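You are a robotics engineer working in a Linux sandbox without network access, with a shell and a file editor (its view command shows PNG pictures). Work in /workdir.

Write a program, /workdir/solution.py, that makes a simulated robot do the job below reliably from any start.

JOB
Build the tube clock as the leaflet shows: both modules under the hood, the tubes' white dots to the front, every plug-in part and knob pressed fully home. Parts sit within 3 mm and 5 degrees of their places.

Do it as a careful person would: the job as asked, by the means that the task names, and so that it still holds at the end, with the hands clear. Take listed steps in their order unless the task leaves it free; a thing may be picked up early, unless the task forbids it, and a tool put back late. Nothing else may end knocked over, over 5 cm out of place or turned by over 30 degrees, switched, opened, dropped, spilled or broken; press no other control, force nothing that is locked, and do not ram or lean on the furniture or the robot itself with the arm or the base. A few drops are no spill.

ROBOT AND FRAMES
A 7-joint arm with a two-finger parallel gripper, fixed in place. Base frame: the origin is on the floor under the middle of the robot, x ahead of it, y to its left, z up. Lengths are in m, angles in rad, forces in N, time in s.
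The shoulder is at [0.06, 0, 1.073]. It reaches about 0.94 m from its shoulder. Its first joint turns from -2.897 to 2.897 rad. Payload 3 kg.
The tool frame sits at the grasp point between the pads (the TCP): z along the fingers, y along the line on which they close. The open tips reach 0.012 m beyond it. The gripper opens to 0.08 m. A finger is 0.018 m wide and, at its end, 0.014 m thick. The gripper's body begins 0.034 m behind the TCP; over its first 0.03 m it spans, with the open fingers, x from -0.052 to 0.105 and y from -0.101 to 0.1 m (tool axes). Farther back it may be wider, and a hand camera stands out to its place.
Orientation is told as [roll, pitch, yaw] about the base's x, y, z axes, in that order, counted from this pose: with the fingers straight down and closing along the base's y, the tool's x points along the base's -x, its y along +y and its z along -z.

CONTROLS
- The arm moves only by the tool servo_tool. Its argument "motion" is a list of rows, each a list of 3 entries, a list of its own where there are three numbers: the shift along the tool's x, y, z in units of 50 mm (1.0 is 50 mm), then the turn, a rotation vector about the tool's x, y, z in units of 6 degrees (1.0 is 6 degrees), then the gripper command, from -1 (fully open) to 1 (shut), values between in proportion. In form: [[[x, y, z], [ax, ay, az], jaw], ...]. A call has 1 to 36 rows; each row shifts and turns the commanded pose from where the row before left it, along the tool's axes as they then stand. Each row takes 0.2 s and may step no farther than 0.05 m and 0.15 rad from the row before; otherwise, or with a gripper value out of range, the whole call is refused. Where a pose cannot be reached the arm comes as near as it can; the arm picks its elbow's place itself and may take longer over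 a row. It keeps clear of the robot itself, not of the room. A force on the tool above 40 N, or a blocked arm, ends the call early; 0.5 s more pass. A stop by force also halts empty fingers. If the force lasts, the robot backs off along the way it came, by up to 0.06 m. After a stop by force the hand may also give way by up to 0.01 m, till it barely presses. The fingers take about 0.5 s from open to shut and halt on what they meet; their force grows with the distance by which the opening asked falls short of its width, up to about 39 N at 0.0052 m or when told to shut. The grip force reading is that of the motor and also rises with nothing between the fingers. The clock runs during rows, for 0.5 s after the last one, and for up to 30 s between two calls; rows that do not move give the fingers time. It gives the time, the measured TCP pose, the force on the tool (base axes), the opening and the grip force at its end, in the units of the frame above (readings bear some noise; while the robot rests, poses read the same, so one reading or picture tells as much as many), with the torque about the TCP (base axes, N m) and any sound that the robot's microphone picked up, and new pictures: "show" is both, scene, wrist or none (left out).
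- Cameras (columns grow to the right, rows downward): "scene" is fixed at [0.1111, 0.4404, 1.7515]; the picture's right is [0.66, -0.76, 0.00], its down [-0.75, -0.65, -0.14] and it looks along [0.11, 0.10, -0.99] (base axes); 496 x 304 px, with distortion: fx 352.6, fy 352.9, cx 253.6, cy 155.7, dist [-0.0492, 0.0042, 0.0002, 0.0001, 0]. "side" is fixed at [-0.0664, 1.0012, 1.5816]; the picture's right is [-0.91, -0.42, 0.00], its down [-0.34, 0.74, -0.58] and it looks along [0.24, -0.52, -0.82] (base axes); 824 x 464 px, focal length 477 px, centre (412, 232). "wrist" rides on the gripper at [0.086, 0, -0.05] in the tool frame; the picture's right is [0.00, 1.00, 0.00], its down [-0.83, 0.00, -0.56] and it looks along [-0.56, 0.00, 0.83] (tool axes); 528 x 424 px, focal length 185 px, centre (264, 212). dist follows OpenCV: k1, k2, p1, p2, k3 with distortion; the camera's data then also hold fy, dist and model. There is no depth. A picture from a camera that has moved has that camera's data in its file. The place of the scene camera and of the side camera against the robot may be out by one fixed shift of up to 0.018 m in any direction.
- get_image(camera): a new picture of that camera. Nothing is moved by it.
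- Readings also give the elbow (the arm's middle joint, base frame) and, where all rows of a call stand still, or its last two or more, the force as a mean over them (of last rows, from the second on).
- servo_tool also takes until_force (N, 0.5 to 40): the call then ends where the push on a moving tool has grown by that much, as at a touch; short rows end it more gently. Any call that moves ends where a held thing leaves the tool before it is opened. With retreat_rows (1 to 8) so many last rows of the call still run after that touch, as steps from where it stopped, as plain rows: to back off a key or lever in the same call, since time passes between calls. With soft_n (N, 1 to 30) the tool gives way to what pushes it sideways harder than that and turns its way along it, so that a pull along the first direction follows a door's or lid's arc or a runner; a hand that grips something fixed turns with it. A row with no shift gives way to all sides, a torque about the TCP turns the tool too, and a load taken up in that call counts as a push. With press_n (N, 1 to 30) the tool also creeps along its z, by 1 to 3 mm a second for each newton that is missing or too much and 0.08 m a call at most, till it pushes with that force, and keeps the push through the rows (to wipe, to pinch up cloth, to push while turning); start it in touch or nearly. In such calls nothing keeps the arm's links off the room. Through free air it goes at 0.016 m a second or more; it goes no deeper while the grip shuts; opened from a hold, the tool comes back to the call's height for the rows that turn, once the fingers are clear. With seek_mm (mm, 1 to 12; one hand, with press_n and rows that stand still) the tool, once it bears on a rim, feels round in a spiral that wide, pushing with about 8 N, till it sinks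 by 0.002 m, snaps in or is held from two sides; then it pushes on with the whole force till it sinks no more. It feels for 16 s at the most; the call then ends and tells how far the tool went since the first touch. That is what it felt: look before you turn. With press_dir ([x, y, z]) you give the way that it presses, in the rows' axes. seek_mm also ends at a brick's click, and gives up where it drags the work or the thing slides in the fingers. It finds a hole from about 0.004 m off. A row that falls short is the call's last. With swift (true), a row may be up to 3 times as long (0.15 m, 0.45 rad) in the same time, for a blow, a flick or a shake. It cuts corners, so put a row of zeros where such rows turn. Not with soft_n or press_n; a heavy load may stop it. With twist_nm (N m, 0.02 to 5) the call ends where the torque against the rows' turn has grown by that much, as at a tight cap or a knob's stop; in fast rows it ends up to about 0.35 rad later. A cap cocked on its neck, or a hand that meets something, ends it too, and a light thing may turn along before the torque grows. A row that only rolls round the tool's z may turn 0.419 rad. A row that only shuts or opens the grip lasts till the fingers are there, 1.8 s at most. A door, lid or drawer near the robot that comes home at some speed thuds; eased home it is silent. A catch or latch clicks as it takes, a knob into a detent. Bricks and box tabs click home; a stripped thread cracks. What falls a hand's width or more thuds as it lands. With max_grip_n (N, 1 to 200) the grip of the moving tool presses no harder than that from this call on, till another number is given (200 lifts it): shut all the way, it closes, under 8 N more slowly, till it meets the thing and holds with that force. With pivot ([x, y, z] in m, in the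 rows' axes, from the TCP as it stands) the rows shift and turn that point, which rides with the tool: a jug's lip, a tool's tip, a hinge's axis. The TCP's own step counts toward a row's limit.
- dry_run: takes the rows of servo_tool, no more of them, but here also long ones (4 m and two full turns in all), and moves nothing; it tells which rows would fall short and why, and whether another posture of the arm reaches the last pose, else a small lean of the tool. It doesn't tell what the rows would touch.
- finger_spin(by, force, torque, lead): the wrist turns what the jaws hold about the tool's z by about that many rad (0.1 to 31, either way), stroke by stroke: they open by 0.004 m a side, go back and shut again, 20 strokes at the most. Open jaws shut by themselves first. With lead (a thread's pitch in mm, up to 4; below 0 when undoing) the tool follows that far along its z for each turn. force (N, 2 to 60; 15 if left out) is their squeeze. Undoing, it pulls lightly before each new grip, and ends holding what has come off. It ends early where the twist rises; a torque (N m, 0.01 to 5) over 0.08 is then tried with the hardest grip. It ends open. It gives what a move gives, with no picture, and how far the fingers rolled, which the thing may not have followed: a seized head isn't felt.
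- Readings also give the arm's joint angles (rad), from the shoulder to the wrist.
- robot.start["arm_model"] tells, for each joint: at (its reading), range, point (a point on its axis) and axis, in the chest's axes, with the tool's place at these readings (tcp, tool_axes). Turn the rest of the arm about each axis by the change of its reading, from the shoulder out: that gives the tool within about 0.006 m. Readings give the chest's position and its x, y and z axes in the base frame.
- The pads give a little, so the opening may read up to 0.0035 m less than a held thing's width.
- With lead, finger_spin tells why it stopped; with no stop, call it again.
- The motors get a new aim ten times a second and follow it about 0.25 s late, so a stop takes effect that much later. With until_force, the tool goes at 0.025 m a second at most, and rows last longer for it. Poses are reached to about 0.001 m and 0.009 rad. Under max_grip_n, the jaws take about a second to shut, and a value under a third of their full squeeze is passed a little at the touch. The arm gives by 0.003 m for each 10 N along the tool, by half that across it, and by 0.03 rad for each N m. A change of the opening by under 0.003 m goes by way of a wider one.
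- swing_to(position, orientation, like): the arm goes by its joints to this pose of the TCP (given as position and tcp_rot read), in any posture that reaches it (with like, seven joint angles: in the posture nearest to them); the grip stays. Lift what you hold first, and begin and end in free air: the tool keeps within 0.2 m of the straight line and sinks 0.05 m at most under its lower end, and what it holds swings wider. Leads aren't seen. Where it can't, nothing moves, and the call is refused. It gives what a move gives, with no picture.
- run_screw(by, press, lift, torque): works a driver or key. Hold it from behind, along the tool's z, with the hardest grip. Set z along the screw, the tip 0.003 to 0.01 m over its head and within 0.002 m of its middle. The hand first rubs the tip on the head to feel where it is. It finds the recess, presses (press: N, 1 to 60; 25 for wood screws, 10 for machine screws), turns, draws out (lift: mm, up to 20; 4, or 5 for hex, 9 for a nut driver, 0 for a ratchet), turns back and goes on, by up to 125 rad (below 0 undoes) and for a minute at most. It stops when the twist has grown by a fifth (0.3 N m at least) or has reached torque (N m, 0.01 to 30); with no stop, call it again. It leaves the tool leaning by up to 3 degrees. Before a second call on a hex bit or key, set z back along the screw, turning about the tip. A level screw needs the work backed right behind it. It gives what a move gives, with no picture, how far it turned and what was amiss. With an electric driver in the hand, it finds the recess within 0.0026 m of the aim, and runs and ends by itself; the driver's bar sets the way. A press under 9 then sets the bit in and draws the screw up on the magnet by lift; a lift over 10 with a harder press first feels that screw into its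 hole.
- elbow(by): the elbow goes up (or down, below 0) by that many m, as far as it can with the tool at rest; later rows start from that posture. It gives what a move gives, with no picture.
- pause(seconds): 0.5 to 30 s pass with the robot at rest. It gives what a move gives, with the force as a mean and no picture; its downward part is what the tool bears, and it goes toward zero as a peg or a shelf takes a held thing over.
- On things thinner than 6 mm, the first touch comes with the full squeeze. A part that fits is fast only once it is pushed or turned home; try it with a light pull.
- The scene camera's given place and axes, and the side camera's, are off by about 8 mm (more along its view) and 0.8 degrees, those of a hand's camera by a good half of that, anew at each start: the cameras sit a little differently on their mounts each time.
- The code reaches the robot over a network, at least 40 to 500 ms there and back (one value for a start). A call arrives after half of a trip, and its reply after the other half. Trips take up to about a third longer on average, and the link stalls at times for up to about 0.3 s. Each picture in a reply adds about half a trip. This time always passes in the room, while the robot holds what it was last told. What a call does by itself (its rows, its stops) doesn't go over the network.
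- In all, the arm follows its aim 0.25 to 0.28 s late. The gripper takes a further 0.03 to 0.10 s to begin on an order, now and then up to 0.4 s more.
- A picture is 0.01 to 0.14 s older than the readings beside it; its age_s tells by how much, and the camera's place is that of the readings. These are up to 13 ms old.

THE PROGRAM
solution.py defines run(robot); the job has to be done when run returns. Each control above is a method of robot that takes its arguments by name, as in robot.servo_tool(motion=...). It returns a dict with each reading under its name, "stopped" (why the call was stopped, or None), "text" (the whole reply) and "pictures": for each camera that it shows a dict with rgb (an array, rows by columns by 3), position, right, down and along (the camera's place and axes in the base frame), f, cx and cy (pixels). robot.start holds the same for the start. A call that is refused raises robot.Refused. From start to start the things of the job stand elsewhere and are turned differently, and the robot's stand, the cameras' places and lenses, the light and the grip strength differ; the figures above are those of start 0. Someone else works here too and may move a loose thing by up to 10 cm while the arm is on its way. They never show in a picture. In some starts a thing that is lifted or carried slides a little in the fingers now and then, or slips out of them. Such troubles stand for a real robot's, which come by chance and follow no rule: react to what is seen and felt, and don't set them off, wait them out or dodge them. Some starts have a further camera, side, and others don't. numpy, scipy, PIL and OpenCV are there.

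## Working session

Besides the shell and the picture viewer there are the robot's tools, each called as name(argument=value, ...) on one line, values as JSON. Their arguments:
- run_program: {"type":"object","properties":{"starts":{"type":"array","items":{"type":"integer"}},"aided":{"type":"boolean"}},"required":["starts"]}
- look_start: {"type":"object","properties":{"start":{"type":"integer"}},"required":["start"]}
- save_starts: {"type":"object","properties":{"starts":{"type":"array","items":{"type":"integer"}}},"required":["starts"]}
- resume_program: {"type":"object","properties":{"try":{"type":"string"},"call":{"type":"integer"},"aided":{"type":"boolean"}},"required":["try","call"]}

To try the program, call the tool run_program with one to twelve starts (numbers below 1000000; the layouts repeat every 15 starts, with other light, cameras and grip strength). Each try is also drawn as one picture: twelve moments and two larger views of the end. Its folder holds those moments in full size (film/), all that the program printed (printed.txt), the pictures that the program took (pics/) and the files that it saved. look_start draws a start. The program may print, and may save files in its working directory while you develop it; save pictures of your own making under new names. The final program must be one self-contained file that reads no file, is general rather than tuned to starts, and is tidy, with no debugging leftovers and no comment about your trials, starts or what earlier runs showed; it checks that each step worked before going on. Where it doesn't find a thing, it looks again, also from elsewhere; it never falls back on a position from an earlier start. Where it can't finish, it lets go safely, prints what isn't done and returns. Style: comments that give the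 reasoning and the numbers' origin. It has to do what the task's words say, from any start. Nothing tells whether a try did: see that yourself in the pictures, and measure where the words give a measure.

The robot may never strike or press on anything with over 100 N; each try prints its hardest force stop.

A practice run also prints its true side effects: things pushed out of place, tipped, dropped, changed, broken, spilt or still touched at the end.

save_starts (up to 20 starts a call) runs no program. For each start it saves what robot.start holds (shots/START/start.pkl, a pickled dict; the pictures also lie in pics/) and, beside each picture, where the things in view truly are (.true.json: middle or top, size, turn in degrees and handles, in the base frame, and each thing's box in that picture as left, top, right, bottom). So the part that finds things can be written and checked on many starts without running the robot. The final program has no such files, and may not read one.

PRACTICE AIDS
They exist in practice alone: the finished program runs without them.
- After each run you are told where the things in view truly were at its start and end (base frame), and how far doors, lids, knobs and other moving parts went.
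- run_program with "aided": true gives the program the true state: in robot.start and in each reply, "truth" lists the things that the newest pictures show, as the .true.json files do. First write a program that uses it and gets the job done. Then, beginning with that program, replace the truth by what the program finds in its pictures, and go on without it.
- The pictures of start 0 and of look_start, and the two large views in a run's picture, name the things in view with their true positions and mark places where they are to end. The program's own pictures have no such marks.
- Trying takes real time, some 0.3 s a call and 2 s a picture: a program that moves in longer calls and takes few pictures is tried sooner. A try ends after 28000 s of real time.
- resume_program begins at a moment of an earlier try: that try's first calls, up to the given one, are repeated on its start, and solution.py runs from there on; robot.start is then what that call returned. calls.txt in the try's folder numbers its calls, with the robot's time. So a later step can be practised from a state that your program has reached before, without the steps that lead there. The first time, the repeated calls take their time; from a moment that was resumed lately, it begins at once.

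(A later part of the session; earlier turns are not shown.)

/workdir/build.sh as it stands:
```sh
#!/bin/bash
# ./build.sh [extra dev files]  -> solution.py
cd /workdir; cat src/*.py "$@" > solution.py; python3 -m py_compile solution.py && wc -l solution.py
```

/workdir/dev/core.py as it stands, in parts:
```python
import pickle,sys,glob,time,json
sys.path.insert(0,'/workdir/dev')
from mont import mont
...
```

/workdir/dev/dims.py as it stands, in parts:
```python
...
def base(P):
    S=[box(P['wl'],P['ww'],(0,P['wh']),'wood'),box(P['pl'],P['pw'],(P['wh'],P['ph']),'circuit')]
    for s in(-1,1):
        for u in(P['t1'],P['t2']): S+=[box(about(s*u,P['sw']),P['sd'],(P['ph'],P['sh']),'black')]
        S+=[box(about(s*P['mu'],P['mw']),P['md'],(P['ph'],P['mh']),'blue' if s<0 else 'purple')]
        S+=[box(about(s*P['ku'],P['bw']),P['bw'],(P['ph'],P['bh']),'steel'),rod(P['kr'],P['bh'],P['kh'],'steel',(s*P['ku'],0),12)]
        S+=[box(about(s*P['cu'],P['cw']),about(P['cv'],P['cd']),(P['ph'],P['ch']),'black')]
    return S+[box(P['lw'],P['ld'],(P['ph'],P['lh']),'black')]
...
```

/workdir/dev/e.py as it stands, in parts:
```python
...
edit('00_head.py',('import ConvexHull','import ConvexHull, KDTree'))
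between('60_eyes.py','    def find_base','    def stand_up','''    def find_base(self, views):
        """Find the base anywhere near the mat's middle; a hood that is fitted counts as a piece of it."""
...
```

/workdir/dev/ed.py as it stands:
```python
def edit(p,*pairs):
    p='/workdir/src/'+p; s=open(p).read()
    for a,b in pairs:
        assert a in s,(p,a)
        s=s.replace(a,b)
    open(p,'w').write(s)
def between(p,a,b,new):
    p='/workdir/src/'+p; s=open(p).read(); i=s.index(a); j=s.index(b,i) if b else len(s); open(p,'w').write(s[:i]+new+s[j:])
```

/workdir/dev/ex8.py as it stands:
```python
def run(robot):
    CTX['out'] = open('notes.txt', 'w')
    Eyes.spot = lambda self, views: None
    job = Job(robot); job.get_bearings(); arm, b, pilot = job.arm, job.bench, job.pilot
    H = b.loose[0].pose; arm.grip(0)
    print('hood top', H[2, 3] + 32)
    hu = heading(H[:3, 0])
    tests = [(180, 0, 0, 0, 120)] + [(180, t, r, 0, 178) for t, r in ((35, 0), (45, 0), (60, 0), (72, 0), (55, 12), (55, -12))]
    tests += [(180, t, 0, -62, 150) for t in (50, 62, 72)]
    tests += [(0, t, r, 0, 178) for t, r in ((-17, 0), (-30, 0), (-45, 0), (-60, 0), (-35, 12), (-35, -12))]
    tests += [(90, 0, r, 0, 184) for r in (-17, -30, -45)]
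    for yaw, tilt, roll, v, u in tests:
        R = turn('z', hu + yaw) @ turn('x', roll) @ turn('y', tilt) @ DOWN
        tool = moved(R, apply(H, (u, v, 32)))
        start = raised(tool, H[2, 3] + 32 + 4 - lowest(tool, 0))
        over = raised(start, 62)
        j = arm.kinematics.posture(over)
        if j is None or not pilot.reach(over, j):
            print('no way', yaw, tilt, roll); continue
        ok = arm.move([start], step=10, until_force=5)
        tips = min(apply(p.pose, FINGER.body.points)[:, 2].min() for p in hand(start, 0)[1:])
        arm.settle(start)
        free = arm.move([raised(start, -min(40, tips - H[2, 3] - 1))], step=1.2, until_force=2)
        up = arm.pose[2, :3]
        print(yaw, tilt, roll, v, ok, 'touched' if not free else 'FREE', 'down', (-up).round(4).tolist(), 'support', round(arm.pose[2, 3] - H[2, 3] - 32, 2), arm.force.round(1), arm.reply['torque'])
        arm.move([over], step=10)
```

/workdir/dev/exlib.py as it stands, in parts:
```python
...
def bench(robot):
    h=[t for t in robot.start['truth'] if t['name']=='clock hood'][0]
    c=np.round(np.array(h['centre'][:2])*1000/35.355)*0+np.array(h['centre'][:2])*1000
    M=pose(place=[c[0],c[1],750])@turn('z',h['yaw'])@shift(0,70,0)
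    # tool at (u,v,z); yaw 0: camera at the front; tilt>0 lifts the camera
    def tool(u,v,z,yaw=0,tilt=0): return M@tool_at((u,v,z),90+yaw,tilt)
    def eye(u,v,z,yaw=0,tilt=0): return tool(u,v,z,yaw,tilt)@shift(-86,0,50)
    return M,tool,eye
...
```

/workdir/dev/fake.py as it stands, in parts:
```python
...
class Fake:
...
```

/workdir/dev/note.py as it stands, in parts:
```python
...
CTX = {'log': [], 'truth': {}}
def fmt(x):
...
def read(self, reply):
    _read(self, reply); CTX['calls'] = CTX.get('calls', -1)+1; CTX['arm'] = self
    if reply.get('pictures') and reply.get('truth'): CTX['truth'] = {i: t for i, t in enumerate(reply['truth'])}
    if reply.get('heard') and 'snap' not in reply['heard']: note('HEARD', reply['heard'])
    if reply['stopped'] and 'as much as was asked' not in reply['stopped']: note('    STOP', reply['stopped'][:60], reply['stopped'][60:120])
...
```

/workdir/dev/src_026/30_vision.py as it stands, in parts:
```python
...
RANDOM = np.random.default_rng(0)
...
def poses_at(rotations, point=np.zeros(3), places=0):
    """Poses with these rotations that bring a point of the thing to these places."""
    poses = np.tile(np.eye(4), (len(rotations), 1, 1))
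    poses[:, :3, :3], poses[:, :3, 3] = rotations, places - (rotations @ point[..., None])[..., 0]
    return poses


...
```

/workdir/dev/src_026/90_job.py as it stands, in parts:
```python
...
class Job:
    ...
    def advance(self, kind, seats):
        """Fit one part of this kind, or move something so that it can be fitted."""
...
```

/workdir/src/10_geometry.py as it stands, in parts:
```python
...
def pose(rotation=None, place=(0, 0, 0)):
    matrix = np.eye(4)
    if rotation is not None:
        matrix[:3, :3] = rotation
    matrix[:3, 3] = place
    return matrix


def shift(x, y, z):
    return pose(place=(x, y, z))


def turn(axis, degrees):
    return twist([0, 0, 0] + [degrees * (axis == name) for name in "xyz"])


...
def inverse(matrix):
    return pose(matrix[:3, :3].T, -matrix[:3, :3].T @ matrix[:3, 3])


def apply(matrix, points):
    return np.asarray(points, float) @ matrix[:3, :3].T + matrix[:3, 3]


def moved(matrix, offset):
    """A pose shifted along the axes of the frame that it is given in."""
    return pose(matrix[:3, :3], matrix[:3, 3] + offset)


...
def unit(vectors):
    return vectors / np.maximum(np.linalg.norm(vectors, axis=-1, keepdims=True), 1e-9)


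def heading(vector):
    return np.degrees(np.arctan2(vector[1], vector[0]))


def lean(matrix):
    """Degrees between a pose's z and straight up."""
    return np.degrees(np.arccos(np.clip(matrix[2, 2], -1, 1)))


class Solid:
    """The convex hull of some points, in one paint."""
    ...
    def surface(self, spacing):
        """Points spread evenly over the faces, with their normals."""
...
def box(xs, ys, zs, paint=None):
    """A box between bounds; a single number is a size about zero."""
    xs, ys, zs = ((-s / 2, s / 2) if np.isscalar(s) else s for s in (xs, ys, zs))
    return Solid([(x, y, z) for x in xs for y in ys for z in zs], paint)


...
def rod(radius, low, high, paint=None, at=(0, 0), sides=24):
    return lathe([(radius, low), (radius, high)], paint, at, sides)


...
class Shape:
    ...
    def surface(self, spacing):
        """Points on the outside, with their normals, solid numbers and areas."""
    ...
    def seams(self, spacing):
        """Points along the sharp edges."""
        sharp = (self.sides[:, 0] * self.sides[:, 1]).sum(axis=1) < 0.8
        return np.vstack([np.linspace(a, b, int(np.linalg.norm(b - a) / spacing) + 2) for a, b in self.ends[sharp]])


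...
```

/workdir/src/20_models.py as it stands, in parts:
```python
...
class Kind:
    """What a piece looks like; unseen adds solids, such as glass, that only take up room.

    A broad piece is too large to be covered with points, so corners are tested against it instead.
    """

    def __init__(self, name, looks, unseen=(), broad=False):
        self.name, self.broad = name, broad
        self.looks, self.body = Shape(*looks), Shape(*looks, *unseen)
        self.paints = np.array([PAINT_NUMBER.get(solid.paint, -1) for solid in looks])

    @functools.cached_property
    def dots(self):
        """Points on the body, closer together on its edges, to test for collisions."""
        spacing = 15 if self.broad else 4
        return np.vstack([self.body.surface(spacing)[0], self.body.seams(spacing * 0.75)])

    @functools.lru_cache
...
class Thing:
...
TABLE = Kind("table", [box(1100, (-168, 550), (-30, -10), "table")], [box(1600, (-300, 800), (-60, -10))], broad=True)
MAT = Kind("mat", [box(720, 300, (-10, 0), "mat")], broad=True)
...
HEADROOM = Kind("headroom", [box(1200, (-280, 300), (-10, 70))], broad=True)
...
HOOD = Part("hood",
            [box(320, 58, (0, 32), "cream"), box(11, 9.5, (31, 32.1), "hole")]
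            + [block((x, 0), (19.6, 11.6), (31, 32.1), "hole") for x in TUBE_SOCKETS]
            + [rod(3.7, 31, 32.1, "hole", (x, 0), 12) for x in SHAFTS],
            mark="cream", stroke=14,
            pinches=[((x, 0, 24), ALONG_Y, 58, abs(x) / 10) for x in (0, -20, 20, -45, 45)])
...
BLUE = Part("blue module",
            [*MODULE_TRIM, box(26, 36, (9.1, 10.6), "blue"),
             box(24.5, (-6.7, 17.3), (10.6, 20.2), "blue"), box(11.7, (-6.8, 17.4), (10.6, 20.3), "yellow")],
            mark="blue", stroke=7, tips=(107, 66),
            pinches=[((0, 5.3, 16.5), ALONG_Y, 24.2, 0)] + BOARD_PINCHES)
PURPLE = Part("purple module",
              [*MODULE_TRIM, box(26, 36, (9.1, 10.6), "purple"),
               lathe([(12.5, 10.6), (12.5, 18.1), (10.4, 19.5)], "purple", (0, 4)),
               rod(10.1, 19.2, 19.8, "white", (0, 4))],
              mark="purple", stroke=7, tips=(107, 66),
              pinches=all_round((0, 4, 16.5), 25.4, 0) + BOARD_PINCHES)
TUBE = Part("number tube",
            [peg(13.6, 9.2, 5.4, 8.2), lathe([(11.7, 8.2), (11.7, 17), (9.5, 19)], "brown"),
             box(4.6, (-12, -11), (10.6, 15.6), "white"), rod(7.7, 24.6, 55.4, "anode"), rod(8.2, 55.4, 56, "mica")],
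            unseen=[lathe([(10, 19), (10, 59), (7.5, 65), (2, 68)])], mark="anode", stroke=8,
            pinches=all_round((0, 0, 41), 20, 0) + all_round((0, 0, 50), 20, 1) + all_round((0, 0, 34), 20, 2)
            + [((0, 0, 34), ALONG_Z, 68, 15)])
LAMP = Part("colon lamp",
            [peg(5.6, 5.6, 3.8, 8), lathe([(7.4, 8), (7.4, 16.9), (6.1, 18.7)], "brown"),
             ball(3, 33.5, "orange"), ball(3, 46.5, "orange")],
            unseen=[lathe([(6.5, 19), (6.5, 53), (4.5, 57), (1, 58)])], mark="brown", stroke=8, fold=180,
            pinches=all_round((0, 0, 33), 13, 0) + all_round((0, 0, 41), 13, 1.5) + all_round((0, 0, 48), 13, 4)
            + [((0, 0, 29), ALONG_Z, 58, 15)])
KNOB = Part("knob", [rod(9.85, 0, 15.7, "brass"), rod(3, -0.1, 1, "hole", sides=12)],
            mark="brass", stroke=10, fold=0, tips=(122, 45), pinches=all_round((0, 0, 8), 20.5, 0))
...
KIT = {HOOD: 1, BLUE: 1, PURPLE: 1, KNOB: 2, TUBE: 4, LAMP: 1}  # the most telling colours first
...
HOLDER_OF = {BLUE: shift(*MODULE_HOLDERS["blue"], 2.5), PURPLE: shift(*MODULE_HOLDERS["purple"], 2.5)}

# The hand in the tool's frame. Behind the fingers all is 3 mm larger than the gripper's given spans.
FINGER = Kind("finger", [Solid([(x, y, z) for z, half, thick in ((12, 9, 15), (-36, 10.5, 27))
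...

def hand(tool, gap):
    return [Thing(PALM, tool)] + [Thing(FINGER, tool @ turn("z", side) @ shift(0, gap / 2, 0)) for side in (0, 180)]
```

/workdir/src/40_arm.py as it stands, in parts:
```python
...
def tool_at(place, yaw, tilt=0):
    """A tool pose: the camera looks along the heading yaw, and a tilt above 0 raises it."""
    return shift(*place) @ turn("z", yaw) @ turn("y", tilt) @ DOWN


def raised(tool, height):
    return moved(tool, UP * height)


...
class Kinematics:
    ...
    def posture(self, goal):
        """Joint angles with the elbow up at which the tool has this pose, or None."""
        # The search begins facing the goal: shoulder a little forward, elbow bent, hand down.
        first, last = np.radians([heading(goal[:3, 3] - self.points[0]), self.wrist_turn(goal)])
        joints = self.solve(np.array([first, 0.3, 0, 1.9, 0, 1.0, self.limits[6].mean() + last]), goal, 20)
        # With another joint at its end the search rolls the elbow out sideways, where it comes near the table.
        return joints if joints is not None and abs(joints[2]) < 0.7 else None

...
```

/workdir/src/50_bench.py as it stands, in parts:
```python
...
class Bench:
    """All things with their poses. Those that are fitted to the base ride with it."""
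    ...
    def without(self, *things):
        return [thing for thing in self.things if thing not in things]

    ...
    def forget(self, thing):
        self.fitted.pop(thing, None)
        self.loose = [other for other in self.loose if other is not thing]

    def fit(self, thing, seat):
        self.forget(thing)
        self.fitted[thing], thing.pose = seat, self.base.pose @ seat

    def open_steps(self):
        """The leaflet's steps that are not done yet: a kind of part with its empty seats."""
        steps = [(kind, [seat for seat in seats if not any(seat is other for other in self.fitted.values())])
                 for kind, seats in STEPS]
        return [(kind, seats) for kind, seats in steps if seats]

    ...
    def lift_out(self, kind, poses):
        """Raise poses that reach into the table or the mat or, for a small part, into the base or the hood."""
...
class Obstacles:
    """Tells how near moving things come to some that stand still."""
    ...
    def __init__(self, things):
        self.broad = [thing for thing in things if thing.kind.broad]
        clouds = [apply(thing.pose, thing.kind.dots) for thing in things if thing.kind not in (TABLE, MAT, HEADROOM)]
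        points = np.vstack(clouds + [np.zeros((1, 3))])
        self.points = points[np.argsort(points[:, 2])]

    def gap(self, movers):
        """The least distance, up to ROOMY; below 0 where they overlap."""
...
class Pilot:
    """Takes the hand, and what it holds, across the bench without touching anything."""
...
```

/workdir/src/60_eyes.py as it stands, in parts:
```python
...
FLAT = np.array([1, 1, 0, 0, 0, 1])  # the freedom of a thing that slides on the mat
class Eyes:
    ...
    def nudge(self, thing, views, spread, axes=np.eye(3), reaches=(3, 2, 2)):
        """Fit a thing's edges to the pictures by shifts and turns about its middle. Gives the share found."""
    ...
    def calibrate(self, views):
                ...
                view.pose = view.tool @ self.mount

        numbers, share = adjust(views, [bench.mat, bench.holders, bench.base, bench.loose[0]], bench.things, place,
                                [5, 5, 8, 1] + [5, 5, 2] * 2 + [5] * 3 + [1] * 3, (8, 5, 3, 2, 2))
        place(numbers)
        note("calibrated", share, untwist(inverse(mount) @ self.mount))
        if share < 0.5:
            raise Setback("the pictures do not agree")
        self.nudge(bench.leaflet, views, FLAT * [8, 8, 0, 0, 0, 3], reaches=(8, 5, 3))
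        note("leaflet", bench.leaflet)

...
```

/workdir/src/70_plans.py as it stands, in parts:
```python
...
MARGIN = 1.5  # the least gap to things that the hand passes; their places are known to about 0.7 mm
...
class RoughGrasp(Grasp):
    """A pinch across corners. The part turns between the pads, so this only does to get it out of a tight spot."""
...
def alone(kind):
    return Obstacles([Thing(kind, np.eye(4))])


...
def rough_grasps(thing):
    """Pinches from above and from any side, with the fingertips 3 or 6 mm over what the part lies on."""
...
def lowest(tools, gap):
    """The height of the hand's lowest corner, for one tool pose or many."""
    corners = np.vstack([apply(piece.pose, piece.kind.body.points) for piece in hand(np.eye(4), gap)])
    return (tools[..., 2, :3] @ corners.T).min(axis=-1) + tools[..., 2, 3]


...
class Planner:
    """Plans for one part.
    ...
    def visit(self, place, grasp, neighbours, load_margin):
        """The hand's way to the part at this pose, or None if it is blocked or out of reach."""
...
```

run_program(starts=[1], aided=true)

```text
start 1: the program ran to its end; ended at 208 s after 94 calls; force stops 0; side effects: none; picture: runs/028_start1/film.png
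truly, at the start (base frame, m): clock hood middle [0.269, 0.368, 0.766], turned -45.0 degrees; blue power module middle [0.417, 0.198, 0.762], turned -45.0 degrees; purple timer module middle [0.099, 0.516, 0.762], turned -45.0 degrees; number tube middle [0.156, 0.679, 0.786], turned -45.0 degrees; number tube middle [0.205, 0.629, 0.786], turned -45.0 degrees; number tube middle [0.53, 0.304, 0.786], turned -45.0 degrees; number tube middle [0.58, 0.255, 0.786], turned -45.0 degrees; colon lamp middle [0.12, 0.637, 0.779], turned -89.0 degrees; brass knob middle [0.092, 0.615, 0.758], turned -45.0 degrees; brass knob middle [0.495, 0.212, 0.758], turned -45.0 degrees; clock base middle [0.361, 0.46, 0.783], turned -45.0 degrees; clock board middle [0.318, 0.417, 0.75], turned -45.0 degrees; clock leaflet middle [0.632, 0.564, 0.873], turned -35.0 degrees
truly, at the end (base frame, m): clock hood middle [0.302, 0.389, 0.766], turned -48.0 degrees; blue power module middle [0.417, 0.198, 0.762], turned -45.0 degrees; purple timer module middle [0.099, 0.516, 0.762], turned -45.0 degrees; number tube middle [0.156, 0.679, 0.786], turned -45.0 degrees; number tube middle [0.205, 0.629, 0.786], turned -45.0 degrees; number tube middle [0.53, 0.304, 0.786], turned -45.0 degrees; number tube middle [0.58, 0.255, 0.786], turned -45.0 degrees; colon lamp middle [0.12, 0.637, 0.779], turned -89.0 degrees; brass knob middle [0.092, 0.615, 0.758], turned -45.0 degrees; brass knob middle [0.495, 0.212, 0.758], turned -45.0 degrees; clock board middle [0.318, 0.417, 0.75], turned -45.0 degrees; clock base middle [0.361, 0.46, 0.783], turned -45.0 degrees; clock leaflet middle [0.632, 0.564, 0.873], turned -35.0 degrees
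hood top 781.5612560477152
180 0 0 0 True touched down [-0.002, -0.003, 1.0] support 12.74 [-0.2 -0.6 -0.3] [-0.01, 0.0, 0.04]
180 35 0 0 True touched down [-0.5753, -0.0033, 0.8179] support 0.24 [ 0.5 -0.7  0.4] [0.02, 0.02, 0.04]
180 45 0 0 True touched down [-0.7068, 0.0014, 0.7074] support 5.04 [ 0.4 -0.3  0.6] [0.04, 0.03, -0.03]
180 60 0 0 True touched down [-0.8669, 0.0035, 0.4984] support 22.84 [-0.4 -0.1  1.5] [0.03, 0.02, 0.02]
180 72 0 0 True touched down [-0.9505, -0.0065, 0.3105] support 35.74 [ 0.7 -0.3  1.6] [0.02, 0.0, 0.02]
180 55 12 0 True touched down [-0.7998, -0.2064, 0.5636] support 19.64 [ 0.2 -0.8  1.1] [0.0, 0.04, 0.02]
180 55 -12 0 True touched down [-0.7998, 0.2081, 0.563] support 16.34 [-1.3 -0.5 -0.2] [0.04, 0.01, 0.0]
180 50 0 -62 True touched down [-0.7663, -0.0013, 0.6425] support -9.96 [ 0.1  0.3 -0.6] [0.0, -0.06, 0.03]
180 62 0 -62 True FREE down [-0.882, 0.0024, 0.4713] support -1.26 [0.4 0.1 0.5] [0.0, 0.0, -0.02]
180 72 0 -62 True FREE down [-0.9527, -0.0049, 0.3039] support 6.54 [ 0.4  0.4 -0.5] [-0.02, -0.02, 0.01]
no way 0 -17 0
no way 0 -30 0
no way 0 -45 0
no way 0 -60 0
no way 0 -35 12
no way 0 -35 -12
90 0 -17 0 True touched down [-0.002, 0.2907, 0.9568] support -3.16 [-0.6  0.   0. ] [-0.03, -0.02, 0.01]
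90 0 -30 0 True touched down [0.004, 0.4986, 0.8668] support 16.54 [-0.8 -0.2  0.6] [-0.01, 0.03, -0.01]
90 0 -45 0 True touched down [-0.0, 0.7047, 0.7095] support 41.04 [-0.4  0.2  0.1] [-0.01, 0.0, 0.04]
```

```bash
cd /workdir; python3 - <<'EOF'
s=open('dev/ex8.py').read()
i=s.index("    tests = ["); j=s.index("    for yaw, tilt")
s=s[:i]+"""    tests = [(180, 0, 0, 0, -120)] + [(180, t, r, 0, -182) for t, r in ((-14, 0), (-20, 0), (-30, 0), (-42, 0), (-55, 0), (-30, 12), (-30, -12))]
    tests += [(180, t, 0, -52, 182) for t in (45, 60, 70)]
    tests += [(90, 0, r, 0, 188) for r in (-12, -20, -60)]
"""+s[j:]
open('dev/ex8.py','w').write(s)
EOF
./build.sh dev/note.py dev/ex8.py
```

```text
2239 solution.py
```

run_program(starts=[106], aided=true)

```text
start 106: the program ran to its end; ended at 258 s after 91 calls; force stops 0; side effects: none; picture: runs/029_start106/film.png
truly, at the start (base frame, m): clock hood middle [0.269, 0.368, 0.766], turned -45.0 degrees; blue power module middle [0.417, 0.198, 0.762], turned -45.0 degrees; purple timer module middle [0.099, 0.516, 0.762], turned -45.0 degrees; number tube middle [0.156, 0.679, 0.786], turned -45.0 degrees; number tube middle [0.205, 0.629, 0.786], turned -45.0 degrees; number tube middle [0.53, 0.304, 0.786], turned -45.0 degrees; number tube middle [0.58, 0.255, 0.786], turned -45.0 degrees; colon lamp middle [0.12, 0.637, 0.779], turned -89.0 degrees; brass knob middle [0.092, 0.615, 0.758], turned -45.0 degrees; brass knob middle [0.495, 0.212, 0.758], turned -45.0 degrees; clock board middle [0.318, 0.417, 0.75], turned -45.0 degrees; clock base middle [0.361, 0.46, 0.783], turned -45.0 degrees
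truly, at the end (base frame, m): clock hood middle [0.269, 0.368, 0.766], turned -45.0 degrees; blue power module middle [0.417, 0.198, 0.762], turned -45.0 degrees; purple timer module middle [0.099, 0.516, 0.762], turned -45.0 degrees; number tube middle [0.156, 0.679, 0.786], turned -45.0 degrees; number tube middle [0.205, 0.629, 0.786], turned -45.0 degrees; number tube middle [0.53, 0.304, 0.786], turned -45.0 degrees; number tube middle [0.58, 0.255, 0.786], turned -45.0 degrees; colon lamp middle [0.12, 0.637, 0.779], turned -89.0 degrees; brass knob middle [0.092, 0.615, 0.758], turned -45.0 degrees; brass knob middle [0.495, 0.212, 0.758], turned -45.0 degrees; clock board middle [0.318, 0.417, 0.75], turned -45.0 degrees; clock base middle [0.361, 0.46, 0.783], turned -45.0 degrees; clock leaflet middle [0.632, 0.564, 0.873], turned -35.0 degrees
hood top 782.092588748415
180 0 0 0 True touched down [0.002, 0.002, 1.0] support 12.21 [-0.5 -0.5 -0.1] [-0.02, 0.01, 0.03]
180 -14 0 0 True FREE down [0.2416, 0.0019, 0.9704] support -17.19 [-0.4 -0.2 -0.7] [0.0, 0.01, -0.04]
180 -20 0 0 True touched down [0.3391, -0.0028, 0.9407] support -13.89 [-1.1 -0.4  1.3] [-0.01, -0.11, -0.05]
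180 -30 0 0 True touched down [0.5003, 0.0017, 0.8658] support 5.01 [-0.1  0.6  0.2] [-0.04, -0.03, -0.03]
180 -42 0 0 True touched down [0.6654, -0.0015, 0.7465] support 26.61 [ 0.3 -0.4  0.5] [-0.09, -0.09, -0.05]
180 -55 0 0 True touched down [0.8203, -0.0006, 0.5719] support 50.11 [-0.3 -0.2 -0.5] [-0.07, -0.02, -0.02]
180 -30 12 0 True touched down [0.4873, -0.2101, 0.8476] support 7.11 [ 0.3 -0.2  1.2] [-0.05, -0.02, 0.02]
180 -30 -12 0 True touched down [0.4908, 0.2063, 0.8465] support 7.41 [-1.1  0.3  1.2] [-0.07, -0.06, -0.01]
180 45 0 -52 True touched down [-0.7082, -0.0014, 0.706] support -7.89 [-0.2  0.  -0.6] [0.02, -0.01, 0.0]
180 60 0 -52 True touched down [-0.8654, -0.0015, 0.501] support -1.69 [-0.2 -0.2  0.8] [0.01, 0.01, 0.0]
180 70 0 -52 True FREE down [-0.9391, 0.0007, 0.3436] support 5.61 [-0.7 -0.1 -0.6] [-0.01, -0.01, 0.01]
90 0 -12 0 True touched down [0.002, 0.2065, 0.9784] support -14.69 [-0.5 -1.   1.5] [0.05, 0.03, 0.02]
90 0 -20 0 True touched down [0.002, 0.342, 0.9397] support -0.99 [-0.6 -0.2  1.2] [0.07, 0.04, 0.06]
90 0 -60 0 True touched down [0.002, 0.8679, 0.4967] support 65.91 [-0.3 -0.2 -0.4] [-0.04, 0.01, 0.01]
```

```bash
cd /workdir
cat > dev/mc.py <<'EOF'
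# offline drops: mc.py KIND where seed count [v]     where: near | strip
from core import *
from fake import Fake
import core
class A: pass
LEAF={0:(-14.5,321,-4.2),1:(116,328.6,10.5),2:(-73,328,16.8),3:(52,352,-17),4:(121.5,332,16.4),5:(8,312,5),6:(14.5,349,-13.5),7:(65.6,342,1.4),8:(-9,333,7.5),9:(12,318,5.5),10:(-59,314,-7.8),11:(9.4,353,6.8),12:(-11,341,-15),13:(66,315,-5.6),14:(39.5,329,-8.1)}
HOMES=[(BLUE,(225,-85,2.5)),(PURPLE,(-225,-85,2.5)),(HOOD,(0,-70,0)),(LAMP,(-259,17,0))]+[(TUBE,(x,70,2.3)) for x in (-300,-230,230,300)]+[(KNOB,(-300,-20,0)),(KNOB,(270,-20,0))]
def job_at(n,done):
    f=Fake(n); job=Job(f); h=[t for t in f.start['truth'] if t['name']=='clock hood'][0]
    M=shift(*np.array(h['centre'][:2])*1000,750)@turn('z',-45)@shift(0,70,0); b=Bench(M); b.base.pose=M@shift(0,60,0)
    b.leaflet.pose=M@shift(*LEAF[n][:2],-10)@turn('z',LEAF[n][2]); b.loose=[Thing(k,M@shift(*p)) for k,p in HOMES]
    for t in b.loose[:done]: b.fit(t,b.open_steps()[0][1][0])
    job.bench=b; job.pilot=Pilot(job.arm,b); job.hands=A(); CTX['pilot']=job.pilot; CTX['bench']=b; CTX['truth']={}
    return job
def rest(kind,P):
    arms=kind.hull.points-kind.grain.mean(0); d=-P[2,:3].copy(); R=P[:3,:3].copy(); m=np.zeros(3)
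    if lean(P)<1.5 and kind not in HOLDER_OF: return P
    if lean(P)<25 and kind in HOLDER_OF: return P@inverse(pose(P[:3,:3]))@turn('z',heading(P[:3,0]))@turn('x',-30)
    for step in np.geomspace(.02,.001,1500):
        low=arms[(arms@d).argmax()]; g=unit(low-(low@d)*d); d2=unit(d-step*g)
        R=R@Rotation.from_rotvec(np.cross(d2,d)).as_matrix(); d=d2
    return poses_at(R[None],kind.body.middle,apply(P,kind.body.middle))[0]
def floor(b,kind,P): return raised(b.lift_out(kind,raised(P,-200)[None])[0],1)
def drop(kind,where,rng):
    n=int(rng.integers(15)); i=int(rng.choice([i for i,h in enumerate(HOMES) if h[0] is kind])); job=job_at(n,i); b=job.bench; t=b.loose[0]; M=b.mat.pose
    origin=t.middle; goal=(b.base.pose@b.open_steps()[0][1][0])[:3,3]
    others=Obstacles([o for o in b.without(t) if not o.kind.broad]+[b.leaflet])
    def ok():
        q=apply(inverse(M),t.middle); pts=np.abs(apply(inverse(M)@t.pose,kind.hull.points)); on=(pts[:,0]<360)&(pts[:,1]<150)
        return others.gap([t])>0.3 and q[1]>-150 and (on.all() or not on.any()) and apply(inverse(b.leaflet.pose),t.middle)[1]<-90 and q[2]<25 and (on.all() or q[2]<8)
    for _ in range(400):
        s=rng.choice([0,0,rng.random()]); c=origin*(1-s)+goal*s+np.r_[rng.normal(0,45 if kind in (TUBE,LAMP) else 25,2),0]
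        if where=='strip': c=apply(M,(rng.uniform(-250,330),rng.uniform(165,260),0))
        t.pose=floor(b,kind,rest(kind,poses_at(Rotation.random(1,random_state=rng).as_matrix(),kind.body.middle,c)[0]))
        if ok(): break
    if rng.random()<.65:   # rolls on till it meets something
        d=b.leaflet.pose[:3,1] if where=='strip' else unit(np.r_[rng.normal(size=2),0]); P=t.pose
        for k in range(150 if where=='strip' else 50):
            t.pose=moved(t.pose,d)
            if not ok(): t.pose=moved(t.pose,-d); break
    t.oriented=kind is not TUBE
    return job,t,n
def trial(kind,where,seed):
    rng=np.random.default_rng(seed); job,t,n=drop(kind,where,rng); b=job.bench; steps=[]
    L=inverse(b.leaflet.pose)@t.pose
    start=fmt(t)+' r%.0f'%np.linalg.norm((t.middle-job.arm.kinematics.points[0])[:2])+(' d%.0f a%.0f'%(-96.5-apply(L,kind.body.middle)[1],heading(L[:3,2])) if where=='strip' else '')
    def done(plan,seat=None):
        u=plan.thing; u.pose=plan.goal; job.pilot.tried+=[plan.fetch.tool,plan.bring.tool]
        if seat is not None: b.forget(u); b.fitted[u]=seat; steps.append('FIT' if u is t else 'fit'); job.pilot.tried=[]
        else: steps.append('holder')
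    def down(plan):
        u=plan.thing; u.pose=floor(b,u.kind,rest(u.kind,plan.goal)); u.oriented=lean(u.pose)<5 or u.kind is not TUBE; job.pilot.tried+=[plan.fetch.tool,plan.bring.tool]
        steps.append((f'R{plan.grasp.width:.0f}:' if plan.grasp.rough else '')+f"{'' if u is t else u.kind.name[:4]+':'}{lean(plan.goal):.0f}>{lean(u.pose):.0f}")
    job.hands.plug,job.hands.set_down=done,down
    t0=time.time()
    try:
        while t not in b.fitted and len(steps)<14: job.advance(*job.open_steps()[0])
    except Setback as s: steps.append('STUCK')
    print(seed,'ok  ' if t in b.fitted else 'FAIL',f'L{n}',start,*steps,'%.0fs'%(time.time()-t0),flush=True)
    return job,t
if __name__=='__main__':
    if len(sys.argv)<6: core.note=lambda *a,**k:None
    for kind in [k for k in KIT if any(w in k.name for w in sys.argv[1].split(','))]:
        for n in range(int(sys.argv[3]),int(sys.argv[3])+int(sys.argv[4])): trial(kind,sys.argv[2],n)
EOF
cat > /tmp/e2.py <<'EOF'
import sys; sys.path.insert(0,'/workdir/dev')
from ed import *
between('20_models.py',"# The hand in the tool's frame.","\n\ndef hand(",'''# The hand in the tool's frame. The palm, the block on its one side, and the camera with its strut on the
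# other are 2 mm larger than they measure; the wrist is a drum about all of its turns.
FINGER = Kind("finger", [Solid([(x, y, z) for z, half, thick in ((12, 9, 15), (-36, 10.5, 27))
                                for x in (-half, half) for y in (0, thick)], None)])
PALM = Kind("palm", [Solid([(x, y, z) for z, a, b in ((-32, 21, 93), (-42, 25, 103), (-70, 34, 105), (-110, 34, 105))
                            for x in (-a, a) for y in (-b, b)], None)],
            unseen=[box((-54, -20), 36, (-100, -43.5)), rod(62, -270, -100, sides=12),
                    Solid([(x, y, z) for x, z in ((96, -47), (112, -70), (90, -87), (30, -115), (30, -85))
                           for y in (-14, 14)], None)])
''')
edit('20_models.py',('''        """Points on the body, closer together on its edges, to test for collisions."""
        spacing = 15 if self.broad else 4
        return np.vstack([self.body.surface(spacing)[0], self.body.seams(spacing * 0.75)])
''','''        """Points on the body's edges and faces, to test for collisions."""
        return self.body.seams(4) if self.broad else np.vstack([self.body.surface(4)[0], self.body.seams(3)])
'''),("    A broad piece is too large to be covered with points, so corners are tested against it instead.",
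"    A broad piece has points on its edges only; the corners of what moves are tested against its faces."))
edit('50_bench.py',("not in (TABLE, MAT, HEADROOM)]","not in (TABLE, HEADROOM)]"))
edit('60_eyes.py',("""        self.nudge(bench.leaflet, views, FLAT""","""        bench.leaflet.pose = bench.mat.pose @ inverse(mat) @ bench.leaflet.pose
        self.nudge(bench.leaflet, views, FLAT"""))
EOF
cd dev; export OMP_NUM_THREADS=1; (timeout 280 python3 mc.py number strip 0 14 > /tmp/old.txt 2>&1 &) ; sleep 8; python3 /tmp/e2.py; timeout 280 python3 mc.py number strip 0 14; echo; cat /tmp/old.txt
```

```text
0 FAIL L12 <number (208.3 190.2 2.3) t92.3 y96.5> r667 d5 a-159 fit STUCK 2s
1 ok   L7 <number (-56.1 179.3 2.5) t92.4 y-146.7> r662 d34 a121 fit 85>92 0>0 FIT 2s
2 FAIL L12 <number (-19.2 202.6 2.3) t92.3 y90.1> r698 d21 a32 fit fit STUCK 2s
3 ok   L12 <number (-16.8 241 2.3) t92.3 y-147.3> r699 d24 a-42 fit fit fit 85>92 0>0 FIT 2s
4 FAIL L10 <number (-4.2 168.4 2.3) t92.3 y105.6> r716 d29 a20 STUCK 1s
5 FAIL L10 <number (-54.4 207.4 2.4) t92.4 y88.3> r776 d13 a-172 STUCK 2s
6 FAIL L6 <number (-85.1 208.4 2.3) t92.3 y123.0> r822 d37 a52 fit STUCK 3s
7 FAIL L14 <number (-202.8 245.4 2.3) t92.3 y33.4> r825 d-6 a130 fit STUCK 2s
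8 ok   L10 <number (-263.4 195.1 2.3) t92.3 y-54.0> r842 d26 a43 fit fit R41:88>92 0>0 FIT 2s
9 ok   L6 <number (188.7 187.2 2.4) t92.4 y109.9> r737 d-6 a51 90>92 0>0 FIT 1s
10 ok   L11 <number (256.7 289.1 2.4) t92.4 y-62.2> r849 d10 a-156 90>92 0>0 FIT 1s
11 ok   L2 <number (211.1 312.5 2.3) t92.3 y-86.1> r843 d8 a-12 fit fit fit 90>92 0>0 FIT 3s
12 FAIL L9 <number (-167.2 183.6 2.4) t92.4 y-71.0> r780 d13 a12 fit fit STUCK 2s
13 FAIL L13 <number (-266.4 218.8 2.3) t92.3 y-83.9> r870 d25 a11 STUCK 5s

0 FAIL L12 <number (208.3 190.2 2.3) t92.3 y96.5> r667 d5 a-159 fit STUCK 2s
1 ok   L7 <number (-56.1 179.3 2.5) t92.4 y-146.7> r662 d34 a121 fit R36:88>92 0>0 FIT 2s
2 FAIL L12 <number (-19.2 202.6 2.3) t92.3 y90.1> r698 d21 a32 fit fit STUCK 1s
3 FAIL L12 <number (-16.8 241 2.3) t92.3 y-147.3> r699 d24 a-42 fit fit fit STUCK 2s
4 FAIL L10 <number (-4.2 168.4 2.3) t92.3 y105.6> r716 d29 a20 STUCK 1s
5 FAIL L10 <number (-54.4 207.4 2.4) t92.4 y88.3> r776 d13 a-172 STUCK 1s
6 FAIL L6 <number (-85.1 208.4 2.3) t92.3 y123.0> r822 d37 a52 fit STUCK 1s
7 FAIL L14 <number (-202.8 245.4 2.3) t92.3 y33.4> r825 d-6 a130 fit STUCK 1s
8 FAIL L10 <number (-263.4 195.1 2.3) t92.3 y-54.0> r842 d26 a43 fit fit STUCK 1s
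9 ok   L6 <number (188.7 187.2 2.4) t92.4 y109.9> r737 d-6 a51 R50:89>92 0>0 FIT 1s
10 ok   L11 <number (256.6 290.1 2.4) t92.4 y-62.2> r850 d9 a-156 90>92 90>92 0>0 FIT 2s
11 ok   L2 <number (211.1 312.5 2.3) t92.3 y-86.1> r843 d8 a-12 fit fit fit 90>92 90>92 85>92 0>0 FIT 4s
12 FAIL L9 <number (-167.2 183.6 2.4) t92.4 y-71.0> r780 d13 a12 fit fit STUCK 1s
13 FAIL L13 <number (-266.4 218.8 2.3) t92.3 y-83.9> r870 d25 a11 STUCK 3s
```

```bash
cd /workdir/dev; cat > t33.py <<'EOF'
from mc import *
import collections
core.note=lambda *a,**k:None
def why(P,g):
    kind,place=P.thing.kind,P.thing.pose; tool=place@g.pose; o=min(g.width+8,80); b=P.bench
    if P.obstacles.gap(hand(tool,o))<=MARGIN:
        H=hand(tool,o)
        return 'hit '+','.join(f'{t.kind.name[:4]}-{n}' for t in b.without(P.thing) for n,h in (('palm',H[:1]),('fing',H[1:])) if OB[t].gap(h)<=MARGIN)
    if P.pilot.kinematics.posture(tool) is None: return 'reach'
    if alone(kind).gap([Thing(p.kind,inverse(place)@p.pose) for p in hand(tool,min(g.width+16,80))])<.4: return 'itself'
    return 'OK' if P.visit(place,g,P.loose,-MARGIN) else 'other'
for seed in map(int,sys.argv[3:]):
    job,t=trial([k for k in KIT if sys.argv[1] in k.name][0],sys.argv[2],seed); P=Planner(job.pilot,t); OB={u:Obstacles([u]) for u in job.bench.things}
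    print('   ',collections.Counter(why(P,g) for g in rough_grasps(t)).most_common(9))
EOF
OMP_NUM_THREADS=1 python3 t33.py number strip 0 2 4 5 6 7 12 13
```

```text
0 FAIL L12 <number (208.3 190.2 2.3) t92.3 y96.5> r667 d5 a-159 fit STUCK 2s
    [('hit leaf-palm,leaf-fing', 34), ('hit leaf-palm', 24), ('hit leaf-palm,leaf-fing,hood-palm', 19), ('hit mat-fing,leaf-palm,leaf-fing', 13), ('hit mat-fing,leaf-palm', 10), ('other', 10), ('hit leaf-fing', 7), ('hit mat-fing,hood-palm', 7), ('hit mat-fing,leaf-palm,hood-palm', 5)]
2 FAIL L12 <number (-19.2 202.6 2.3) t92.3 y90.1> r698 d21 a32 fit fit STUCK 2s
    [('hit leaf-palm,leaf-fing', 88), ('hit leaf-palm', 19), ('hit leaf-fing', 19), ('other', 12), ('hit leaf-palm,leaf-fing,hood-palm', 4), ('reach', 2)]
4 FAIL L10 <number (-4.2 168.4 2.3) t92.3 y105.6> r716 d29 a20 STUCK 1s
    [('hit mat-fing,leaf-palm,leaf-fing,hood-palm', 22), ('hit mat-fing,leaf-fing,hood-palm', 21), ('hit leaf-palm', 15), ('hit mat-fing,leaf-palm,leaf-fing', 13), ('hit mat-fing,leaf-palm', 11), ('hit mat-fing,leaf-palm,leaf-fing,hood-palm,numb-palm', 6), ('hit mat-fing,leaf-palm,hood-palm', 5), ('hit mat-fing,leaf-palm,leaf-fing,hood-palm,colo-palm', 4), ('hit leaf-palm,leaf-fing', 4)]
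5 FAIL L10 <number (-54.4 207.4 2.4) t92.4 y88.3> r776 d13 a-172 STUCK 2s
    [('hit leaf-palm,leaf-fing', 74), ('hit leaf-fing', 47), ('hit leaf-fing,hood-palm', 7), ('hit leaf-palm', 6), ('other', 4), ('hit leaf-palm,leaf-fing,hood-palm', 4), ('reach', 1), ('hit leaf-fing,hood-palm,numb-palm', 1)]
6 FAIL L6 <number (-85.1 208.4 2.3) t92.3 y123.0> r822 d37 a52 fit STUCK 3s
    [('hit leaf-palm', 44), ('reach', 33), ('hit leaf-fing', 26), ('hit leaf-palm,leaf-fing', 26), ('other', 15)]
7 FAIL L14 <number (-202.8 245.4 2.3) t92.3 y33.4> r825 d-6 a130 fit STUCK 2s
    [('hit leaf-palm', 74), ('hit leaf-palm,leaf-fing', 31), ('reach', 24), ('hit leaf-fing', 11), ('other', 4)]
12 FAIL L9 <number (-167.2 183.6 2.4) t92.4 y-71.0> r780 d13 a12 fit fit STUCK 2s
    [('hit leaf-palm,leaf-fing', 67), ('hit leaf-fing', 22), ('hit leaf-palm,leaf-fing,hood-palm', 19), ('hit leaf-fing,hood-palm', 15), ('hit mat-fing,leaf-palm,leaf-fing', 9), ('hit leaf-palm', 4), ('hit leaf-palm,leaf-fing,blue-palm,hood-palm', 3), ('hit mat-fing,leaf-palm,leaf-fing,hood-palm', 2), ('hit mat-fing,leaf-fing,hood-palm', 2)]
13 FAIL L13 <number (-266.4 218.8 2.3) t92.3 y-83.9> r870 d25 a11 STUCK 5s
    [('reach', 93), ('hit leaf-palm', 51)]
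```

```bash
cd /workdir/dev; python3 - <<'EOF'
s=open('t33.py').read()
s=s.replace("else 'other'","else 'other%d'%LAST[0]")
s=s.replace("def why(P,g):","""LAST=[0]
def tr(f,e,a):
    if f.f_code.co_name!='visit': return None
    if e=='return': LAST[0]=f.f_lineno
    return tr
def why(P,g):
    sys.settrace(tr)
    try: return why2(P,g)
    finally: sys.settrace(None)
def why2(P,g):""")
s=s.replace("most_common(9))","most_common(99))").replace("for g in rough_grasps(t))","[:8] for g in rough_grasps(t))")
open('t33.py','w').write(s)
EOF
OMP_NUM_THREADS=1 python3 t33.py number strip 0 2 4 5 6 7 12 13; grep -n "return None" ../src/70_plans.py
```

```text
0 FAIL L12 <number (208.3 190.2 2.3) t92.3 y96.5> r667 d5 a-159 fit STUCK 2s
    [('hit leaf', 86), ('hit mat-', 46), ('other154', 6), ('other159', 4), ('hit hood', 2)]
2 FAIL L12 <number (-19.2 202.6 2.3) t92.3 y90.1> r698 d21 a32 fit fit STUCK 2s
    [('hit leaf', 130), ('other154', 7), ('other159', 5), ('reach', 2)]
4 FAIL L10 <number (-4.2 168.4 2.3) t92.3 y105.6> r716 d29 a20 STUCK 1s
    [('hit mat-', 113), ('hit leaf', 22), ('hit hood', 5), ('hit base', 4)]
5 FAIL L10 <number (-54.4 207.4 2.4) t92.4 y88.3> r776 d13 a-172 STUCK 2s
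    [('hit leaf', 139), ('other154', 4), ('reach', 1)]
6 FAIL L6 <number (-85.1 208.4 2.3) t92.3 y123.0> r822 d37 a52 fit STUCK 3s
    [('hit leaf', 96), ('reach', 33), ('other159', 14), ('other154', 1)]
7 FAIL L14 <number (-202.8 245.4 2.3) t92.3 y33.4> r825 d-6 a130 fit STUCK 2s
    [('hit leaf', 116), ('reach', 24), ('other159', 4)]
12 FAIL L9 <number (-167.2 183.6 2.4) t92.4 y-71.0> r780 d13 a12 fit fit STUCK 2s
    [('hit leaf', 130), ('hit mat-', 14)]
13 FAIL L13 <number (-266.4 218.8 2.3) t92.3 y-83.9> r870 d25 a11 STUCK 5s
    [('reach', 93), ('hit leaf', 51)]
139:            return None
142:            return None
148:            return None
154:            return None
159:            return None
```

```bash
cd /workdir/dev; cat > /tmp/e3.py <<'EOF'
import sys; sys.path.insert(0,'/workdir/dev')
from ed import *
between('70_plans.py',"def rough_grasps(thing):","class Visit:",'''def rough_grasps(thing, count=5000):
    """Random pinches from above, anywhere on a part, with the fingertips 2 to 12 mm over what it lies on."""
    points, found = apply(thing.pose, thing.kind.grain), []
    tools = np.array([tool_at(place, RANDOM.uniform(0, 360), RANDOM.uniform(-20, 48))
                      for place in RANDOM.choice(points, count) + RANDOM.normal(0, 4, (count, 3))])
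    tools[:, 2, 3] += points[:, 2].min() + RANDOM.triangular(2, 2, 12, count) - lowest(tools, 20)
    for tool in tools:
        local = apply(inverse(tool), points)
        between = local[(np.abs(local[:, 0]) < 10.5) & (local[:, 2] < 12.5)]
        if len(between):
            y = between[:, 1]
            touch = (between[y < y.min() + 0.7].mean(axis=0) + between[y > y.max() - 0.7].mean(axis=0)) / 2
            # Where both pads first touch with the same edge, they squeeze the part out.
            if abs(touch[0]) < 7 and -12 < touch[2] < 10.5 and np.ptp(y) < 74:
                # The narrowest pinch is the one most square to the part, and one near its middle lets it sag least.
                cost = np.ptp(y) + np.linalg.norm(apply(tool, touch) - thing.middle)
                found.append(RoughGrasp(thing.kind, inverse(thing.pose) @ tool @ shift(0, touch[1], 0), np.ptp(y), cost))
    return found


''')
EOF
python3 /tmp/e3.py; export OMP_NUM_THREADS=1; (timeout 500 python3 mc.py colon strip 0 24 > /tmp/b.txt 2>&1 &) ; timeout 500 python3 mc.py number strip 0 24; echo; cat /tmp/b.txt
```

```text
0 ok   L12 <number (208.3 190.2 2.3) t92.3 y96.5> r667 d5 a-159 fit R27:87>92 0>0 FIT 4s
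1 ok   L7 <number (-56.1 179.3 2.5) t92.4 y-146.7> r662 d34 a121 fit 85>92 0>0 FIT 2s
2 ok   L12 <number (-19.2 202.6 2.3) t92.3 y90.1> r698 d21 a32 fit fit R30:91>92 0>0 FIT 6s
3 ok   L12 <number (-16.8 241 2.3) t92.3 y-147.3> r699 d24 a-42 fit fit fit 85>92 0>0 FIT 3s
4 ok   L10 <number (-4.2 168.4 2.3) t92.3 y105.6> r716 d29 a20 R41:90>92 0>0 FIT 6s
5 FAIL L10 <number (-54.4 207.4 2.4) t92.4 y88.3> r776 d13 a-172 STUCK 10s
6 FAIL L6 <number (-85.1 208.4 2.3) t92.3 y123.0> r822 d37 a52 fit STUCK 23s
7 ok   L14 <number (-202.8 245.4 2.3) t92.3 y33.4> r825 d-6 a130 fit R31:89>92 0>0 FIT 6s
8 ok   L10 <number (-263.4 195.1 2.3) t92.3 y-54.0> r842 d26 a43 fit fit R34:87>92 0>0 FIT 6s
9 ok   L6 <number (188.7 187.2 2.4) t92.4 y109.9> r737 d-6 a51 90>92 0>0 FIT 1s
10 ok   L11 <number (256.7 289.1 2.4) t92.4 y-62.2> r849 d10 a-156 90>92 0>0 FIT 1s
11 ok   L2 <number (211.1 312.5 2.3) t92.3 y-86.1> r843 d8 a-12 fit fit fit 90>92 0>0 FIT 3s
12 ok   L9 <number (-167.2 183.6 2.4) t92.4 y-71.0> r780 d13 a12 fit fit R29:91>92 0>0 FIT 5s
13 FAIL L13 <number (-266.4 218.8 2.3) t92.3 y-83.9> r870 d25 a11 STUCK 42s
14 ok   L2 <number (30 251.7 2.3) t92.3 y105.6> r803 d17 a-18 R38:88>92 0>0 FIT 7s
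15 FAIL L13 <number (-260.9 228.6 2.3) t92.3 y142.7> r903 d-6 a55 fit STUCK 40s
16 ok   L8 <number (321.3 228.2 2.4) t92.3 y-159.1> r738 d18 a109 fit 85>92 0>0 FIT 2s
17 FAIL L11 <number (-34.1 186.2 2.4) t92.4 y167.5> r848 d32 a73 STUCK 18s
18 ok   L13 <number (251.5 188.6 2.4) t92.3 y-89.9> r787 d6 a9 fit fit 0>0 FIT 2s
19 ok   L8 <number (187.7 258.4 2.4) t92.4 y131.4> r721 d22 a-146 fit fit 0>0 FIT 1s
20 FAIL L13 <number (-186.4 262.8 2.3) t92.3 y103.9> r892 d-6 a-155 fit fit STUCK 32s
21 ok   L4 <number (350.5 217.6 2.3) t92.3 y109.7> r740 d81 a-175 0>0 FIT 1s
22 ok   L11 <number (331.8 328.9 2.3) t92.3 y-24.8> r877 d-6 a-123 fit fit 0>0 FIT 1s
23 ok   L0 <number (224 245 2.4) t92.4 y12.5> r740 d-6 a-72 fit 0>0 FIT 1s

0 ok   L12 <colon (203.8 191.6 -2.2) t91.5 y96.5> r669 d3 a-159 R16:88>91 0>0 FIT 4s
1 ok   L7 <colon (-47.4 186 -2.2) t91.5 y-120.5> r658 d37 a137 85>91 0>0 FIT 1s
2 ok   L12 <colon (-146 277.2 -2.2) t91.4 y17.9> r769 d25 a-58 85>91 0>0 FIT 1s
3 ok   L12 <colon (-162 242 -2.2) t91.4 y37.9> r798 d20 a142 R18:89>91 0>0 FIT 3s
4 ok   L10 <colon (0.7 169.4 -2.2) t91.5 y104.4> r716 d29 a20 90>91 0>0 FIT 1s
5 ok   L10 <colon (-194.8 217.8 -2.2) t91.4 y125.0> r822 d37 a-138 R26:88>91 0>0 FIT 2s
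6 FAIL L6 <colon (-226.5 281.6 -2.2) t91.4 y100.3> r934 d14 a22 STUCK 7s
7 ok   L14 <colon (156.3 214.7 -2.2) t91.4 y-7.3> r617 d29 a-91 85>91 0>0 FIT 1s
8 ok   L10 <colon (-105.7 218.6 -2.2) t91.4 y65.8> r772 d13 a-17 R56:88>91 0>0 FIT 3s
9 ok   L6 <colon (192.6 190.3 -2.2) t91.5 y116.3> r737 d-6 a51 90>91 0>0 FIT 1s
10 ok   L11 <colon (67.5 157 -2.2) t91.5 y-147.1> r785 d82 a127 85>91 0>0 FIT 1s
11 ok   L2 <colon (-9.8 232.6 -2.2) t91.5 y114.0> r810 d9 a7 R50:88>91 0>0 FIT 3s
12 FAIL L9 <colon (-20.7 212.6 -2.2) t91.4 y107.0> r763 d9 a-172 STUCK 5s
13 FAIL L13 <colon (-204 227 -2.2) t91.4 y-151.9> r893 d-6 a125 STUCK 18s
14 ok   L2 <colon (150.7 213.4 -2.2) t91.5 y-98.5> r758 d66 a156 85>91 0>0 FIT 1s
15 ok   L13 <colon (60.2 198.6 -2.2) t91.4 y-136.1> r757 d37 a-37 R31:90>91 0>0 FIT 3s
16 ok   L8 <colon (129.5 228.1 -2.2) t91.4 y-94.1> r732 d15 a158 R27:87>91 0>0 FIT 3s
17 FAIL L11 <colon (-123.6 181.7 -2.2) t91.5 y-174.6> r878 d29 a89 STUCK 8s
18 FAIL L13 <colon (-264.4 276.5 -2.2) t91.4 y-166.1> r905 d-6 a-44 STUCK 21s
19 ok   L8 <colon (183.4 259.9 -2.2) t91.4 y131.2> r726 d17 a-146 85>91 90>91 0>0 FIT 1s
20 FAIL L13 <colon (-191.2 261.2 -2.2) t91.5 y105.7> r892 d-6 a-155 STUCK 18s
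21 ok   L4 <colon (226.4 261.7 -2.2) t91.4 y38.8> r766 d28 a-71 0>0 FIT 0s
22 ok   L11 <colon (62.7 261 -2.2) t91.5 y-37.1> r843 d23 a-132 R14:88>91 0>0 FIT 5s
23 ok   L0 <colon (-60.2 178.1 -2.2) t91.5 y41.8> r805 d26 a125 85>91 90>91 85>91 0>0 FIT 2s
```

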